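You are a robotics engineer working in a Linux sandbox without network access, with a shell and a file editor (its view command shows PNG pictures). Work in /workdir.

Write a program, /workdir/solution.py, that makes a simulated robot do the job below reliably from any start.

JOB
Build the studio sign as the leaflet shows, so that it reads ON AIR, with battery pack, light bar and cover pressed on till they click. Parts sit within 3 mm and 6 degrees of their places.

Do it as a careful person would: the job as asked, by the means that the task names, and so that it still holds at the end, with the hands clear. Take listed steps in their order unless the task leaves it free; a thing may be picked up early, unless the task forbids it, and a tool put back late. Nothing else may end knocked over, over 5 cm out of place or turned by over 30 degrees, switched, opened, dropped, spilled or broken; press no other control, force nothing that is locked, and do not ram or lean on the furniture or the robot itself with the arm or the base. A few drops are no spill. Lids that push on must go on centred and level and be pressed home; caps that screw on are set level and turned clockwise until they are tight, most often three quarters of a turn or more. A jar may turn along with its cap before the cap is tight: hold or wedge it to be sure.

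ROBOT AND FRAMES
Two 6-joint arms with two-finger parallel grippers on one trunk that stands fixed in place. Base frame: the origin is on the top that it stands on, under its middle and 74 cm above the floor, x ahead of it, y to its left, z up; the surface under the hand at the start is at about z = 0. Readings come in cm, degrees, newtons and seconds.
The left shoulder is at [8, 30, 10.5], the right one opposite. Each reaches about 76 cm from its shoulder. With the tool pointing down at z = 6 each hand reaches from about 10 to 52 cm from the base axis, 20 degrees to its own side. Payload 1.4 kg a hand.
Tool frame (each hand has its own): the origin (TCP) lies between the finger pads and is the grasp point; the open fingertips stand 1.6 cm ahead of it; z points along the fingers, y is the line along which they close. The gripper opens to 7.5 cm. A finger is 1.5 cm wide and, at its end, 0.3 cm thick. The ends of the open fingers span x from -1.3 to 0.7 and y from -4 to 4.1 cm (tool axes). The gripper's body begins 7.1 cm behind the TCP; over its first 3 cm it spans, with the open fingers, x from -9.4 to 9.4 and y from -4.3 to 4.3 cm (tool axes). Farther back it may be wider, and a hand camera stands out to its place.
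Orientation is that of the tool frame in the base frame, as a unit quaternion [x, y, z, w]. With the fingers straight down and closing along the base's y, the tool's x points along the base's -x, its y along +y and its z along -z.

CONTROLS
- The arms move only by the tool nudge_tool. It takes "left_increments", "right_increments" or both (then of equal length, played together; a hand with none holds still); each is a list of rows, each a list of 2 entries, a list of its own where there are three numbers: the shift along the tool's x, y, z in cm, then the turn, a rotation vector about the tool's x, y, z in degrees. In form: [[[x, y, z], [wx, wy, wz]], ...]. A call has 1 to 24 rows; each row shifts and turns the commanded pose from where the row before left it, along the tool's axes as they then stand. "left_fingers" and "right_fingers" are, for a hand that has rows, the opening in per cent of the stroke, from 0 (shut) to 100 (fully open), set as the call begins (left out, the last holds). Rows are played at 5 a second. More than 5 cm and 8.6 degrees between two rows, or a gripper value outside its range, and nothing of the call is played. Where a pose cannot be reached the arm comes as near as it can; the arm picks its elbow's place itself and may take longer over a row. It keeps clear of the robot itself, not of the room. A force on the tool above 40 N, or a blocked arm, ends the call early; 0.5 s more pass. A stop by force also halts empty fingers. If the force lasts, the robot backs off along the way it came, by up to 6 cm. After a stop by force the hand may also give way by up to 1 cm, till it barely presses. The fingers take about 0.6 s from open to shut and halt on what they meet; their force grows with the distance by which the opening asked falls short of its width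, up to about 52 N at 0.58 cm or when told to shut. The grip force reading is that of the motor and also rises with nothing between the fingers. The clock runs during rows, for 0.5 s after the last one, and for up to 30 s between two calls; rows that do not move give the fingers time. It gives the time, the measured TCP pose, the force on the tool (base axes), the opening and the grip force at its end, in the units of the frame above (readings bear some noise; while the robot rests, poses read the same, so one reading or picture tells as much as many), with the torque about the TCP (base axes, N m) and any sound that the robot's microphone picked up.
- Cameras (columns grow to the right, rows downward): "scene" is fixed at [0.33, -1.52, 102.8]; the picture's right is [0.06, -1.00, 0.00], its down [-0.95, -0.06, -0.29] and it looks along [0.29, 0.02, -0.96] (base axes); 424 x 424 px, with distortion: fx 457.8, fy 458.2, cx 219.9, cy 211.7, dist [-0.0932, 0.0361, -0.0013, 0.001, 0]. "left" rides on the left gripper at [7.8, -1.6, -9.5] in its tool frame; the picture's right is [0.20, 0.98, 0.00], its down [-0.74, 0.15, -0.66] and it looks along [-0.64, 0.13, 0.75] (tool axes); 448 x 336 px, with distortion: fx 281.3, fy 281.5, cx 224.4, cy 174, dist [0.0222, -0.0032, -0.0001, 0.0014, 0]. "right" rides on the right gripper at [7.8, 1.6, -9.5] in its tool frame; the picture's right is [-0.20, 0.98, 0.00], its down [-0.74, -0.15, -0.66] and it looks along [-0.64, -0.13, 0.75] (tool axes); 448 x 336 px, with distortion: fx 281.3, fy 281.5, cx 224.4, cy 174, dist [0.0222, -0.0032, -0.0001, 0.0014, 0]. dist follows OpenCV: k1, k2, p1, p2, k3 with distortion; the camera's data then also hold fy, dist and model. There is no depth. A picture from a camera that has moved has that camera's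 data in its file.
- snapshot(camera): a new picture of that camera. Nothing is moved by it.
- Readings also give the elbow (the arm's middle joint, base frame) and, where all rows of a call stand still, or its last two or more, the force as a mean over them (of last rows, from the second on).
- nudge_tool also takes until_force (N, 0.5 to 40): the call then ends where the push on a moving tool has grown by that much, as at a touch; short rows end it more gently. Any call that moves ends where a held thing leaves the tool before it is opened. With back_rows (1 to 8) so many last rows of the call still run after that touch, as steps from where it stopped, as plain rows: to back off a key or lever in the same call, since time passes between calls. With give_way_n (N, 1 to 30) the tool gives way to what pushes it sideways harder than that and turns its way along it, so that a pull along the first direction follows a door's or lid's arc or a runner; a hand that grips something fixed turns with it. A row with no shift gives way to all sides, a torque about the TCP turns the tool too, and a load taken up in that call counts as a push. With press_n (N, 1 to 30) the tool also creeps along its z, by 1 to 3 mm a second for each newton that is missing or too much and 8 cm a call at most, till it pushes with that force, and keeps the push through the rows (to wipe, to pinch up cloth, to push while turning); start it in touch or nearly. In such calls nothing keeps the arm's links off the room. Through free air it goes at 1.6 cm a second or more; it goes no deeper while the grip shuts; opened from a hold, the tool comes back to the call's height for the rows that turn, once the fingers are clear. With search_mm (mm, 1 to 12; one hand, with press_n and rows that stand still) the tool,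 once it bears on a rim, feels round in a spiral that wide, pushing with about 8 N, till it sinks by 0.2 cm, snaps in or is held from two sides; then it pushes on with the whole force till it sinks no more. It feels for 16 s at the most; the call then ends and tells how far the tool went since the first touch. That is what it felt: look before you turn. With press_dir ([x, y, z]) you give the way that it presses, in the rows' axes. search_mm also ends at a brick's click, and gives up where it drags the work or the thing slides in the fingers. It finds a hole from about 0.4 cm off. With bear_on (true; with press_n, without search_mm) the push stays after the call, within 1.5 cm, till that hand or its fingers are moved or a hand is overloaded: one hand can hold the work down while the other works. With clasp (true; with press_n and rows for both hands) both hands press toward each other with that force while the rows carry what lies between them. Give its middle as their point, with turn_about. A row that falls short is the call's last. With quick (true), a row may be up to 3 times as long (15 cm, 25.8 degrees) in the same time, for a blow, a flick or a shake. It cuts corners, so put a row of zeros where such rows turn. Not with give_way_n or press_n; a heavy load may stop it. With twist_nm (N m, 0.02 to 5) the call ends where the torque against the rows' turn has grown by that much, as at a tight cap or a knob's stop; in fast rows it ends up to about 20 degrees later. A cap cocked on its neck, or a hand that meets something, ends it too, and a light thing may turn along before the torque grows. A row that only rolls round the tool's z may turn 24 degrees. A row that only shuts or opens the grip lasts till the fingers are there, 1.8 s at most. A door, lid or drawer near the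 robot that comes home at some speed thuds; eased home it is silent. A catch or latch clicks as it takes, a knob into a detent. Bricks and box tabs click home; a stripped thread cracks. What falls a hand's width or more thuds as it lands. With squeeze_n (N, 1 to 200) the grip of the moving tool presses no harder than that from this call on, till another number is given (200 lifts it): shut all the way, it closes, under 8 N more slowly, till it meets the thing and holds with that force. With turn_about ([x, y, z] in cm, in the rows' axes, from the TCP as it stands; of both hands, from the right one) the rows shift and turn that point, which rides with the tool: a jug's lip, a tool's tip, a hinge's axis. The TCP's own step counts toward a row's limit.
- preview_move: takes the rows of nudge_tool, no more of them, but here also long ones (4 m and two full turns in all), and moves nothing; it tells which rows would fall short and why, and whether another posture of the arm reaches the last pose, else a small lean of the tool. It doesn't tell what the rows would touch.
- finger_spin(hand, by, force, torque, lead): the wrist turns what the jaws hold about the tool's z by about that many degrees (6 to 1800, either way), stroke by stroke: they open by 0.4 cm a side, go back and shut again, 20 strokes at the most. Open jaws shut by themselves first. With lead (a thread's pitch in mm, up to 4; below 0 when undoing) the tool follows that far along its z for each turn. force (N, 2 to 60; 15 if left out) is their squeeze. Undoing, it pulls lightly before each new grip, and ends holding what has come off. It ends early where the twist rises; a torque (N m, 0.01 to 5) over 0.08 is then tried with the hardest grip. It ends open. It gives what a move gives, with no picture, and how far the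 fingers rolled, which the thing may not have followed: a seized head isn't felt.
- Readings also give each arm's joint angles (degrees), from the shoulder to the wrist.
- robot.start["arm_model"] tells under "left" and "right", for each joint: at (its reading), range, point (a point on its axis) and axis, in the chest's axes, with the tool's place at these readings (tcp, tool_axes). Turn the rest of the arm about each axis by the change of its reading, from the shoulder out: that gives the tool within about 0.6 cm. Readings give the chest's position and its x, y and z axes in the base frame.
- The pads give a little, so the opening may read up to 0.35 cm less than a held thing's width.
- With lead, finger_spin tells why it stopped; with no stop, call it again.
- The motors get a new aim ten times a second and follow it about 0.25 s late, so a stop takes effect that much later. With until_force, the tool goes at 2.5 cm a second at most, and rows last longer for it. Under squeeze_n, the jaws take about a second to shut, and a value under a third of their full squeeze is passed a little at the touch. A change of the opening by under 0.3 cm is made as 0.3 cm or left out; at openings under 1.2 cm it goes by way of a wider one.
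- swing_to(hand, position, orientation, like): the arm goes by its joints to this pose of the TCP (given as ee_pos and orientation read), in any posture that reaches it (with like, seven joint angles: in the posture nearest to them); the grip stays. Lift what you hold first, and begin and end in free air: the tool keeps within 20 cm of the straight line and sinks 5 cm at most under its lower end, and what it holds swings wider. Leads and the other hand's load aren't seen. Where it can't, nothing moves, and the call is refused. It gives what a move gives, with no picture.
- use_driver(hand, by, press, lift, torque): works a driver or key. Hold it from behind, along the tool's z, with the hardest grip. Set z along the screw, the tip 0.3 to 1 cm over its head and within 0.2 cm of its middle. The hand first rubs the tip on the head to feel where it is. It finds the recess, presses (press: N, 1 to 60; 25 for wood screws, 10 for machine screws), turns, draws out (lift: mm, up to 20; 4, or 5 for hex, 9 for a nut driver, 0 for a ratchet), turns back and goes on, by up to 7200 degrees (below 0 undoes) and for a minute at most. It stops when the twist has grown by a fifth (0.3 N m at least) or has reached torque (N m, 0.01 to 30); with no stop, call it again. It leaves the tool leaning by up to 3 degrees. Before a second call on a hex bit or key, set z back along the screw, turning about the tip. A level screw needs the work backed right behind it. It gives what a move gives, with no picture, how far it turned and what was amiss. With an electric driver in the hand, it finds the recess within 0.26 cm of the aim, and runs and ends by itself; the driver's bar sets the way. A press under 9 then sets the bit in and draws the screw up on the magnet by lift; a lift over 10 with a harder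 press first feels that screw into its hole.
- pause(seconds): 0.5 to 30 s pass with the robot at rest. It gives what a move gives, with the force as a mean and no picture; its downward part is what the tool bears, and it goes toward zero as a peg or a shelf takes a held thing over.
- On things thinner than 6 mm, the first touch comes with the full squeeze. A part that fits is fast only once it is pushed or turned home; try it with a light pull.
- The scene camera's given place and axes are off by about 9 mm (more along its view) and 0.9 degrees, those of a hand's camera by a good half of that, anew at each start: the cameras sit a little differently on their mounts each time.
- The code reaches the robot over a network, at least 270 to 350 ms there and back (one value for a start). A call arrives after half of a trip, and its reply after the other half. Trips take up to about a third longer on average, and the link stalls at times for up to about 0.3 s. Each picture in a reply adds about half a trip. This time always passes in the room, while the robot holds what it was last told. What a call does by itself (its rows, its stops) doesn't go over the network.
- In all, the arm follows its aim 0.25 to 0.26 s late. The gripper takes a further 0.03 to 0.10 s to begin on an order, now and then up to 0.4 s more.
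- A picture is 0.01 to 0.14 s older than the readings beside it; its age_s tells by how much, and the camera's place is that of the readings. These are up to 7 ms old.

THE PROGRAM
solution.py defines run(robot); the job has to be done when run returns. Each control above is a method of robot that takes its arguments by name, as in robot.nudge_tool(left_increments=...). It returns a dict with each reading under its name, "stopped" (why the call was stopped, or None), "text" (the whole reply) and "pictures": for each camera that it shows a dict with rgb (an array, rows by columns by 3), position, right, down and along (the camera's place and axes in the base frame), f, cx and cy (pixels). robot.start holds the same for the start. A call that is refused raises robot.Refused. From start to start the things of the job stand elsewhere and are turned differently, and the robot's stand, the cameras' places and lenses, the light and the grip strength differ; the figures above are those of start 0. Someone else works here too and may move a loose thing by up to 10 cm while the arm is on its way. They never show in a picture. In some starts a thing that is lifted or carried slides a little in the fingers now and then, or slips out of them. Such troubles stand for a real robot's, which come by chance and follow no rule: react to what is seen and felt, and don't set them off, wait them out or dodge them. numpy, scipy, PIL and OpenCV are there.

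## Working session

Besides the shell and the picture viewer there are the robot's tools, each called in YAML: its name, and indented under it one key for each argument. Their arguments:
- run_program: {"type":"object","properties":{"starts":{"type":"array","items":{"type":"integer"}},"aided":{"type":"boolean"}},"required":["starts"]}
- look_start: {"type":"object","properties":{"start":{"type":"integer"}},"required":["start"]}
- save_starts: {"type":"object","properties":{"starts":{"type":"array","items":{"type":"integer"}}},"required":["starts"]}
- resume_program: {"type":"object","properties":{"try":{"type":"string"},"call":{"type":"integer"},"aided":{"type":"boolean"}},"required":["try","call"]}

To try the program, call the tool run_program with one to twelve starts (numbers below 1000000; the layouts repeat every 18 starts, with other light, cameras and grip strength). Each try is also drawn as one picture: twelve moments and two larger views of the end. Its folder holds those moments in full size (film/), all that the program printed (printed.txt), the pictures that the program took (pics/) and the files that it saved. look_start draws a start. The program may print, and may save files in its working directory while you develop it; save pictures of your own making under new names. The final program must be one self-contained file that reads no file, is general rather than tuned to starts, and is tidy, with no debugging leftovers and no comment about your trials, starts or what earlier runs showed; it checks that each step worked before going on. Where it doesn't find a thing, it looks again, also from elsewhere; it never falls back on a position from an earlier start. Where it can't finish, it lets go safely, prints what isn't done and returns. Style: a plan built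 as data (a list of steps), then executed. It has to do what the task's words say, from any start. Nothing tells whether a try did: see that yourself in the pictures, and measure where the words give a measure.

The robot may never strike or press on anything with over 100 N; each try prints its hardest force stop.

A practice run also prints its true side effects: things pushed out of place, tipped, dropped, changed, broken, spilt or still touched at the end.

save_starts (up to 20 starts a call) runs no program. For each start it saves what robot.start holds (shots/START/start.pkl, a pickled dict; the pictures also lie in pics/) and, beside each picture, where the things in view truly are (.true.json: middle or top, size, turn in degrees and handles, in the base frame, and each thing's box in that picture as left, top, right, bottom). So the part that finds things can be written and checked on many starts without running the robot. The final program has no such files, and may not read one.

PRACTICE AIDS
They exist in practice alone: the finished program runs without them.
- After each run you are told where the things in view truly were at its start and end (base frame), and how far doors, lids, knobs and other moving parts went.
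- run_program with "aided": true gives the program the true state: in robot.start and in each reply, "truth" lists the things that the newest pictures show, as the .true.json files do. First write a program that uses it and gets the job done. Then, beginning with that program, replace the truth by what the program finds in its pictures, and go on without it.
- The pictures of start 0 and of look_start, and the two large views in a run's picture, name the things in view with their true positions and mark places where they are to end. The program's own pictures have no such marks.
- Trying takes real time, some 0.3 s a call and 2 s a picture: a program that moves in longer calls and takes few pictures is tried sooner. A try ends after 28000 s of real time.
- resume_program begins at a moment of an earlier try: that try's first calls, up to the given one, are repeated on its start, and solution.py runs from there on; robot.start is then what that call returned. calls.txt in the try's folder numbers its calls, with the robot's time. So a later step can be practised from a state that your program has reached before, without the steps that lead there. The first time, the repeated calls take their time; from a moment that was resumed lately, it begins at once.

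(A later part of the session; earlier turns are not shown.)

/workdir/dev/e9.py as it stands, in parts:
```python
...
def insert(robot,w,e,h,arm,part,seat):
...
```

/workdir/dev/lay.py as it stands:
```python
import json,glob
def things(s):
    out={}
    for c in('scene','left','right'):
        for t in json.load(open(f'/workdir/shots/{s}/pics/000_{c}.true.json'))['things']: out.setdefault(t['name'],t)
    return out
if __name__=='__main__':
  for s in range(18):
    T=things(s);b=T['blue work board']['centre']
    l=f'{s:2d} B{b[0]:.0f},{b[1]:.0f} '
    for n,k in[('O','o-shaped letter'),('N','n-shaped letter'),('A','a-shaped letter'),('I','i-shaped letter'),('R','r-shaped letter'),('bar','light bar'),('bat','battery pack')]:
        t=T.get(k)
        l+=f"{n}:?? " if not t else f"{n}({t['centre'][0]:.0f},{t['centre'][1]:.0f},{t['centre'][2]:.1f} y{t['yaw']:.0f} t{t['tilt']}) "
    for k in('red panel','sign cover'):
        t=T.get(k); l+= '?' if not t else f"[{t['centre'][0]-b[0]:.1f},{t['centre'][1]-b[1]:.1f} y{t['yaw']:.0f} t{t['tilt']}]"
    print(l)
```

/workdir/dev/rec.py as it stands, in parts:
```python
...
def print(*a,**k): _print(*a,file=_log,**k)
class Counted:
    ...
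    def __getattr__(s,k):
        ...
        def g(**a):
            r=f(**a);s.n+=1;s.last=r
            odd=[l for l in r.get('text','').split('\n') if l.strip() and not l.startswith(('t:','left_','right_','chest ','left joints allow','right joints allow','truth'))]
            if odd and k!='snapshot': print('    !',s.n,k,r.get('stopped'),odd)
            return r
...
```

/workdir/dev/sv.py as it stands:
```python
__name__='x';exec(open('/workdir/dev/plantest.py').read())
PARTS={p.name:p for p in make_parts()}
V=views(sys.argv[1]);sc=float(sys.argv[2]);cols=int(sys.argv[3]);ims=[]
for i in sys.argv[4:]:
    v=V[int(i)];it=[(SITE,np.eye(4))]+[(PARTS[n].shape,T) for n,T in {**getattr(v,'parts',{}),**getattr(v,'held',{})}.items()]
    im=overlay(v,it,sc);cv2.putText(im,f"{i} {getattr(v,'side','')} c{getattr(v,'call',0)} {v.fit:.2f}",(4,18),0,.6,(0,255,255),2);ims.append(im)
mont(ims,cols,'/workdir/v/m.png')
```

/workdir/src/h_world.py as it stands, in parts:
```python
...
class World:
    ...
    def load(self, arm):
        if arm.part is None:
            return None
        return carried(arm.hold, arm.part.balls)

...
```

```bash
cd /workdir && sed 's/array//g; s/  */ /g' runs/017_start3/log.txt | cut -c1-200 | tail -n +13; echo; sed 's/array//g; s/  */ /g' runs/017_start12/log.txt | cut -c1-200 | tail -n +13 | grep -v 'pick fit\|settle 0.[0-9]\{5\}'
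```

```text
battery pack right seat 1.2 [ 0. 0.26 -0.97] 65.4
 staging 0.8047640957472415 0.8721291169642971 [-0.07 0.01 -0.2 -0. -1.07 -0. ]
checkpoint pack 37
 hover settle 0.18 fits 0.77 0.79 dhold [ 0.01 0.01 -0.01 -0.02 -0.03 0.02] err [-0.05 -0.12 -0.15 0.15 -0.2 -0.09] truth (([-0.02, -0.08, 0.05]), -90.0, 0)
 hover settle 0.16 fits 0.77 0.80 dhold [ 0.02 0.01 -0.02 -0.03 0.12 -0. ] err [-0.23 -0.14 -0.19 0.32 0.55 0.27] truth (([ 0.04, -0.05, 0.09]), -90.0, 1)
 hover settle 0.20 fits 0.79 0.77 dhold [ 0.03 0.01 -0.03 0.01 0.12 0.02] err [ 0.02 -0.08 0.08 0.59 0.55 -0.7 ] truth (([ 0.09, -0.11, 0.02]), -91.0, 1)
 touch [ 0.24 -0.19 0.95 -0.41 -0.47 0.18] F [1.7, -0.7, 8.1]
 4 [ 0.23 -0.2 0.92 -0.45 -0.45 0.26] F [-0.1, -1.1, 9.0]
 8 [ 0.22 -0.22 0.86 -0.51 -0.39 0.26] F [-0.5, -2.2, 11.0]
 13 [ 0.21 -0.24 0.79 -0.58 -0.35 0.37] F [0.0, -0.2, 18.2]
 truth (([ 0.32, -0.4 , 0.85]), -90.0, 1)
 hover settle 0.29 fits 0.75 0.81 dhold [ 0.02 -0. -0.02 -0.02 0.05 -0.04] err [-0.13 -0.26 -0.48 -0.65 -0.44 0.05] truth (([ 0.07, -0.06, -0.02]), -90.0, 1)
 hover settle 0.07 fits 0.77 0.80 dhold [-0.03 -0.01 0.03 0.04 -0.11 -0.05] err [ 0.03 0.01 0.01 0.21 -1.34 -0.24] truth (([ 0.03, -0.1 , -0.01]), -90.0, 1)
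 touch [ 0.01 0.34 0.87 1.05 -0.36 0.27] F [-0.1, 1.3, 2.6]
 4 [-0.04 0.31 0.8 1. -0.24 0.28] F [0.2, -0.9, 5.9]
 8 [-0.04 0.31 0.74 0.96 -0.19 0.28] F [-1.5, -2.9, 7.2]
 13 [-0.07 0.29 0.67 0.87 -0.09 0.29] F [-2.3, -2.9, 11.7]
 truth (([0.03, 0.2 , 0.85]), -90.0, 1)
 hover settle 0.15 fits 0.77 0.79 dhold [ 0. 0.01 -0.01 -0.1 -0.12 0.05] err [-0.11 -0.12 -0.08 -0.9 0.74 -1.54] truth (([ 0.01, -0.01, -0.02]), -92.0, 1)
 hover settle 0.23 fits 0.78 0.81 dhold [-0.01 0. 0.01 -0.06 0.01 0.02] err [-0.16 -0.15 -0.19 -0.84 1.4 0.42] truth (([ 0.05, -0.07, -0.01]), -90.0, 2)
 hover settle 0.06 fits 0.77 0.80 dhold [-0.01 -0. 0.01 0.04 -0.05 0. ] err [-0.01 -0.05 0. -0.75 1.16 0.45] truth (([ 0.01, -0.07, -0. ]), -90.0, 2)
 touch [ 0.01 -0.06 0.92 0.14 -0.23 0.24] F [4.9, 3.7, 3.6]
 4 [-0. -0.08 0.86 0.12 -0.22 0.24] F [0.2, 2.1, 8.1]
 8 [-0.01 -0.09 0.83 0.11 -0.21 0.24] F [-1.2, -0.1, 12.5]
 13 [-0.04 -0.12 0.76 0.04 -0.15 0.25] F [-0.2, 1.4, 18.2]
 truth (([ 0.03, -0.2 , 0.85]), -90.0, 0)

battery pack right set down 7.1 [ 0. 0. -1.] 69.9
 held fit 0.9031192493981816
 down [ 0.04 0.05 -0.03 0.28 -0.12 0.05]
 locate: belief vs truth [-0.06 -0.05 -0.03 0.28 -0.12 0.05]
 closed battery pack 2.6 2.52 52.1
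 off [-0.03 0.02 0.06 -0.3 -0.04 -2.48]
battery pack left seat 1.2 [ 0. -0.26 -0.97] 126.1
 staging 0.8473551347884504 0.7245051802639858 [-0.03 0.01 -0.1 -0.12 -0.51 0.01]
checkpoint pack 63
 hover settle 0.20 fits 0.75 0.77 dhold [ 0.06 -0.01 -0.06 0.03 0.34 0.01] err [-0.24 -0.09 -0.24 -0.44 0.76 -1.15] truth (([ 0.04, -0.02, 0.04]), 89.0, 1)
 hover settle 0.16 fits 0.76 0.84 dhold [ 0.04 -0.02 -0.05 -0.02 0.08 -0.04] err [-0.08 0.04 0.1 -1.16 0.34 -0.06] truth (([-0. , 0.04, -0. ]), 90.0, 1)
 touch [-0.04 -0.09 0.72 -0.39 0.09 -0.02] F [0.9, 0.6, 3.2]
 4 [-0.04 -0.09 0.53 -0.32 0.16 -0.04] F [-1.5, 1.7, 3.4]
 8 [-0.06 -0.07 0.29 -0.22 0.27 -0.04] F [0.2, 0.0, 8.3]
 truth (([0.03, 0. , 0.35]), 90.0, 0)
 12 [-0.02 -0.04 0.15 -0.21 0.18 -0.03] F [-0.9, 0.2, 14.1]
 18 [-0.06 -0. -0.13 -0.06 0.34 -0.03] F [1.2, -0.8, 19.8]
 24 [-0.22 0.16 -0.39 0.23 0.66 -0.03] F [1.2, -1.9, 27.0]
 30 [-0.29 0.22 -0.79 0.65 1.12 -0.04] F [1.8, -2.6, 32.3]
 35 [-0.33 0.25 -0.89 0.76 1.27 -0.04] F [-0.9, 0.8, 35.6]
 relaxed [ 0.02 -0.07 -0.05 -0.27 0.15 -0.04] F [0.2, -0.9, 4.7]
 result (([0.03, 0. , 0.05]), 90.0, 0)
== light bar
 led -0.0829795
 led -0.0829795
 locate light bar [0.78 0.78 0.33 0.33]
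 closed light bar 2.2 2.06 51.4
 off [ 0.02 -0.13 -0.08 0.23 -0.06 0.25]
light bar right hand over 11.5 [ 0.26 -0.97 0. ] 198.6
 ! 104 nudge_tool stopped in row 6 (right hand): the held thing left the tool; the commanded pose is now the measured one ['stopped in row 6 (right hand): the held thing left the tool; the commanded p
TROUBLE the right arm was stopped on its way: stopped in row 6 (right hand): the held thing left the tool; the commanded pose is now the measured one
light bar right hand over 11.5 [ 0.26 -0.97 0. ] 202.4
 held fit 0.19455971640023773
 hand-over fit 0.13 [-0.21 0.44 -0.26 0.38 -0.21 -0.28]
 hand-over fit 0.14 [ 0.12 0.27 -0.18 -0.19 -0.08 0.04]
 hand-over fit 0.14 [ 0.27 0.14 -0.19 -0.24 -0.21 0.24]
 closed light bar 1.4 0.0 37.1
TROUBLE the fingers missed the light bar
== red panel
 locate red panel [0.62 0.62 0.48 0.48]
TROUBLE the red panel is not where it was
 locate red panel [0.6 0.6 0.34 0.34]
TROUBLE the red panel is not where it was
== cover
 closed cover 5.4 5.35 52.4
 off [ 0.02 -0.02 0.07 0.09 -0.13 -0.17]
cover right seat 1.4 [ 0.5 0. -0.87] 284.5
 staging 0.850213493694895 0.97676688141419 [ 0.19 -0. 0.24 -0.02 0.08 -0.06]
checkpoint cover 146
 hover settle 0.19 fits 0.73 0.96 dhold [ 0.01 -0. -0. 0.01 -0.01 0. ] err [ 0.04 0. -0.18 0.12 0.72 -0.03] truth (([-0.03, -0.1 , 0.01]), 90.0, 1)
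 touch [0.01 0.14 0.58 0.28 0.04 0.17] F [4.4, 6.0, 2.5]
 4 [-0.08 0.02 0.13 0.02 0.23 0.15] F [1.4, 2.5, 1.8]
 truth (([0.02, 0. , 0.23]), 90.0, 0)
 12 [-0.05 -0.09 -0.06 -0.25 0.22 -0.09] F [1.5, 2.3, 11.5]
 18 [-0.14 -0.23 -0.25 -0.56 0.41 -0.04] F [1.3, 2.2, 19.2]
 ! 157 nudge_tool None ['heard: snap']
 24 [-0.29 -0.41 -0.62 -1. 0.7 -0.01] F [1.8, 0.6, 21.8]
 30 [-0.33 -0.48 -1.01 -1.5 1.03 -0.01] F [1.4, 1.6, 27.7]
 35 [-0.37 -0.51 -1.12 -1.62 1.16 0.03] F [0.4, -1.1, 33.2]
 relaxed [-0. 0.04 -0.07 0.21 -0.06 0.03] F [0.5, 1.7, 0.5]
 result (([0.02, 0. , 0.03]), 90.0, 0)
```

```bash
cd /workdir && sed -i "s/'right joints allow','truth'))\]/'right joints allow','truth','stops so far','stopped in'))]/; s/if odd and k!='snapshot': print('    !',s.n,k,r.get('stopped'),odd)/if (odd or r.get('stopped')) and k!='snapshot': print('    !',s.n,(r.get('stopped') or '')[:110],[o[:150] for o in odd])/" dev/rec.py; grep -n heard runs/017*/log.txt | cut -c1-150; grep -A9 'pack 3' runs/017_start6/log.txt | tail -8 | cut -c1-120; grep 'result\|touch\|  truth' runs/017_start6/log.txt | sed 's/array//' | cut -c1-100; python3 - <<'E'
import sys;sys.path.insert(0,'/workdir/dev')
from lay import things
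T=things(1)
for n in('red panel','sign cover','battery pack','light bar','o-shaped letter','sign plinth'): print({k:v for k,v in T[n].items() if k!='box'})
import pickle,glob
print([(i,pickle.load(open(f,'rb'))['call']) for i,f in enumerate(sorted(glob.glob('/workdir/runs/017_start1/v*.pkl')))])
E
```

```text
runs/017_start12/log.txt:81:    ! 157 nudge_tool None ['heard: snap']
runs/017_start6/log.txt:23:    ! 56 nudge_tool None ['heard: snap']
  hover settle 0.17 fits 0.82 0.85 dhold [ 0.   -0.   -0.    0.    0.13 -0.05] err [-0.03 -0.13 -0.08  3.72  1.54  0.44]
  hover settle 0.18 fits 0.82 0.87 dhold [-0.    0.   -0.   -0.03 -0.1   0.03] err [-0.04 -0.01 -0.08  4.17  1.57  0.25]
   touch [ 0.04  0.11  0.53 -0.07  0.08 -0.22] F [4.9, -2.0, 1.8]
   4 [ 0.04  0.11  0.41 -0.09  0.28 -0.33] F [0.9, -1.0, 7.0]
   8 [ 0.01  0.06  0.24 -0.26  0.43 -0.34] F [1.4, -2.1, 8.8]
   truth (array([0.03, 0.  , 0.35]), -90.0, 1)
   12 [ 0.05 -0.03  0.16 -0.41  0.32 -0.45] F [-0.9, -2.0, 13.4]
    ! 56 nudge_tool None ['heard: snap']
   touch [ 0.04  0.11  0.53 -0.07  0.08 -0.22] F [4.9, -2.0, 1.8]
   truth (([0.03, 0.  , 0.35]), -90.0, 1)
  result (([ 0.03,  0.  , -0.15]), -90.0, 0)
   touch [ 0.13 -0.44  0.99 -1.05 -0.52  0.06] F [5.8, -10.8, 4.0]
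   truth (([ 0.21, -0.4 ,  0.85]), 90.0, 0)
   touch [-0.17  0.1   0.67  0.2  -0.06 -0.01] F [6.4, -10.6, 2.7]
   truth (([0.02, 0.1 , 0.55]), 90.0, 2)
   touch [-0.09  0.19  0.64  0.15  0.02 -0.27] F [6.6, -9.7, 3.4]
   truth (([0.02, 0.2 , 0.35]), 90.0, 3)
{'name': 'red panel', 'centre': [35.5, -22.3, 4.9], 'size': [22.7, 0.4, 8.5], 'yaw': 0.0, 'tilt': 3, 'foot_top_z': [0.6, 9.1]}
{'name': 'sign cover', 'centre': [35.5, -33.5, 1.9], 'size': [26.0, 5.4, 0.9], 'yaw': 0.0, 'tilt': 0, 'foot_top_z': [1.4, 2.3]}
{'name': 'battery pack', 'centre': [45.1, 2.6, 2.0], 'size': [2.6, 3.2, 2.8], 'yaw': 155.0, 'tilt': 0, 'foot_top_z': [0.6, 3.4]}
{'name': 'light bar', 'centre': [39.5, 0.0, 1.7], 'size': [20.0, 1.4, 2.2], 'yaw': -90.0, 'tilt': 0, 'foot_top_z': [0.6, 2.8]}
{'name': 'o-shaped letter', 'centre': [19.6, 11.8, 2.9], 'size': [3.3, 1.2, 5.8], 'yaw': 88.0, 'tilt': 0, 'foot_top_z': [0.0, 5.8]}
{'name': 'sign plinth', 'centre': [29.1, -4.0, 6.1], 'size': [26.0, 10.3, 11.0], 'yaw': -90.0, 'tilt': 0, 'foot_top_z': [0.6, 11.6]}
[(0, 17), (1, 19), (2, 22), (3, 25), (4, 30), (5, 32), (6, 38), (7, 43), (8, 47), (9, 56), (10, 62), (11, 64), (12, 66), (13, 74), (14, 79), (15, 82), (16, 91), (17, 94), (18, 97), (19, 103), (20, 108), (21, 112), (22, 116), (23, 120), (24, 125), (25, 130), (26, 134), (27, 136), (28, 145), (29, 149), (30, 151), (31, 158), (32, 161), (33, 165), (34, 169), (35, 171), (36, 180)]
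```

```bash
cd /workdir && sed -n '23,30p' runs/017_start6/log.txt | cut -c1-120; python3 dev/sv.py 017_start1 1.5 3 17 18 19 20 23 28; grep -n "seat\|staging" runs/017_start6/log.txt | cut -c1-100
```

```text
    ! 56 nudge_tool None ['heard: snap']
   18 [ 0.03 -0.04 -0.29 -0.45  0.7  -0.55] F [-0.2, -0.1, 18.3]
   24 [-0.21 -0.08 -0.68 -0.58  1.56 -0.54] F [-1.0, -0.1, 24.3]
   30 [-0.27 -0.11 -0.75 -0.66  1.73 -0.55] F [-2.5, -1.4, 30.7]
   35 [-0.28 -0.12 -0.77 -0.69  1.77 -0.55] F [-3.0, -1.8, 35.0]
   relaxed [-0.01 -0.03 -0.36 -0.41  0.86 -0.55] F [-3.7, -1.7, 2.1]
  result (array([ 0.03,  0.  , -0.15]), -90.0, 0)
== light bar
12:battery pack right seat 1.5 [ 0.  0. -1.] 67.5
13:  staging 0.7741515786277517 0.7826055572179725 [-0.06  0.01  0.01 -0.11 -0.35  0.03]
47:light bar left seat 6.7 [-0.5   0.   -0.87] 162.0
48:  staging 0.6839556734398609 0.7401658844493623 [-0.01 -0.04 -0.38  0.01 -1.2   0.18]
```

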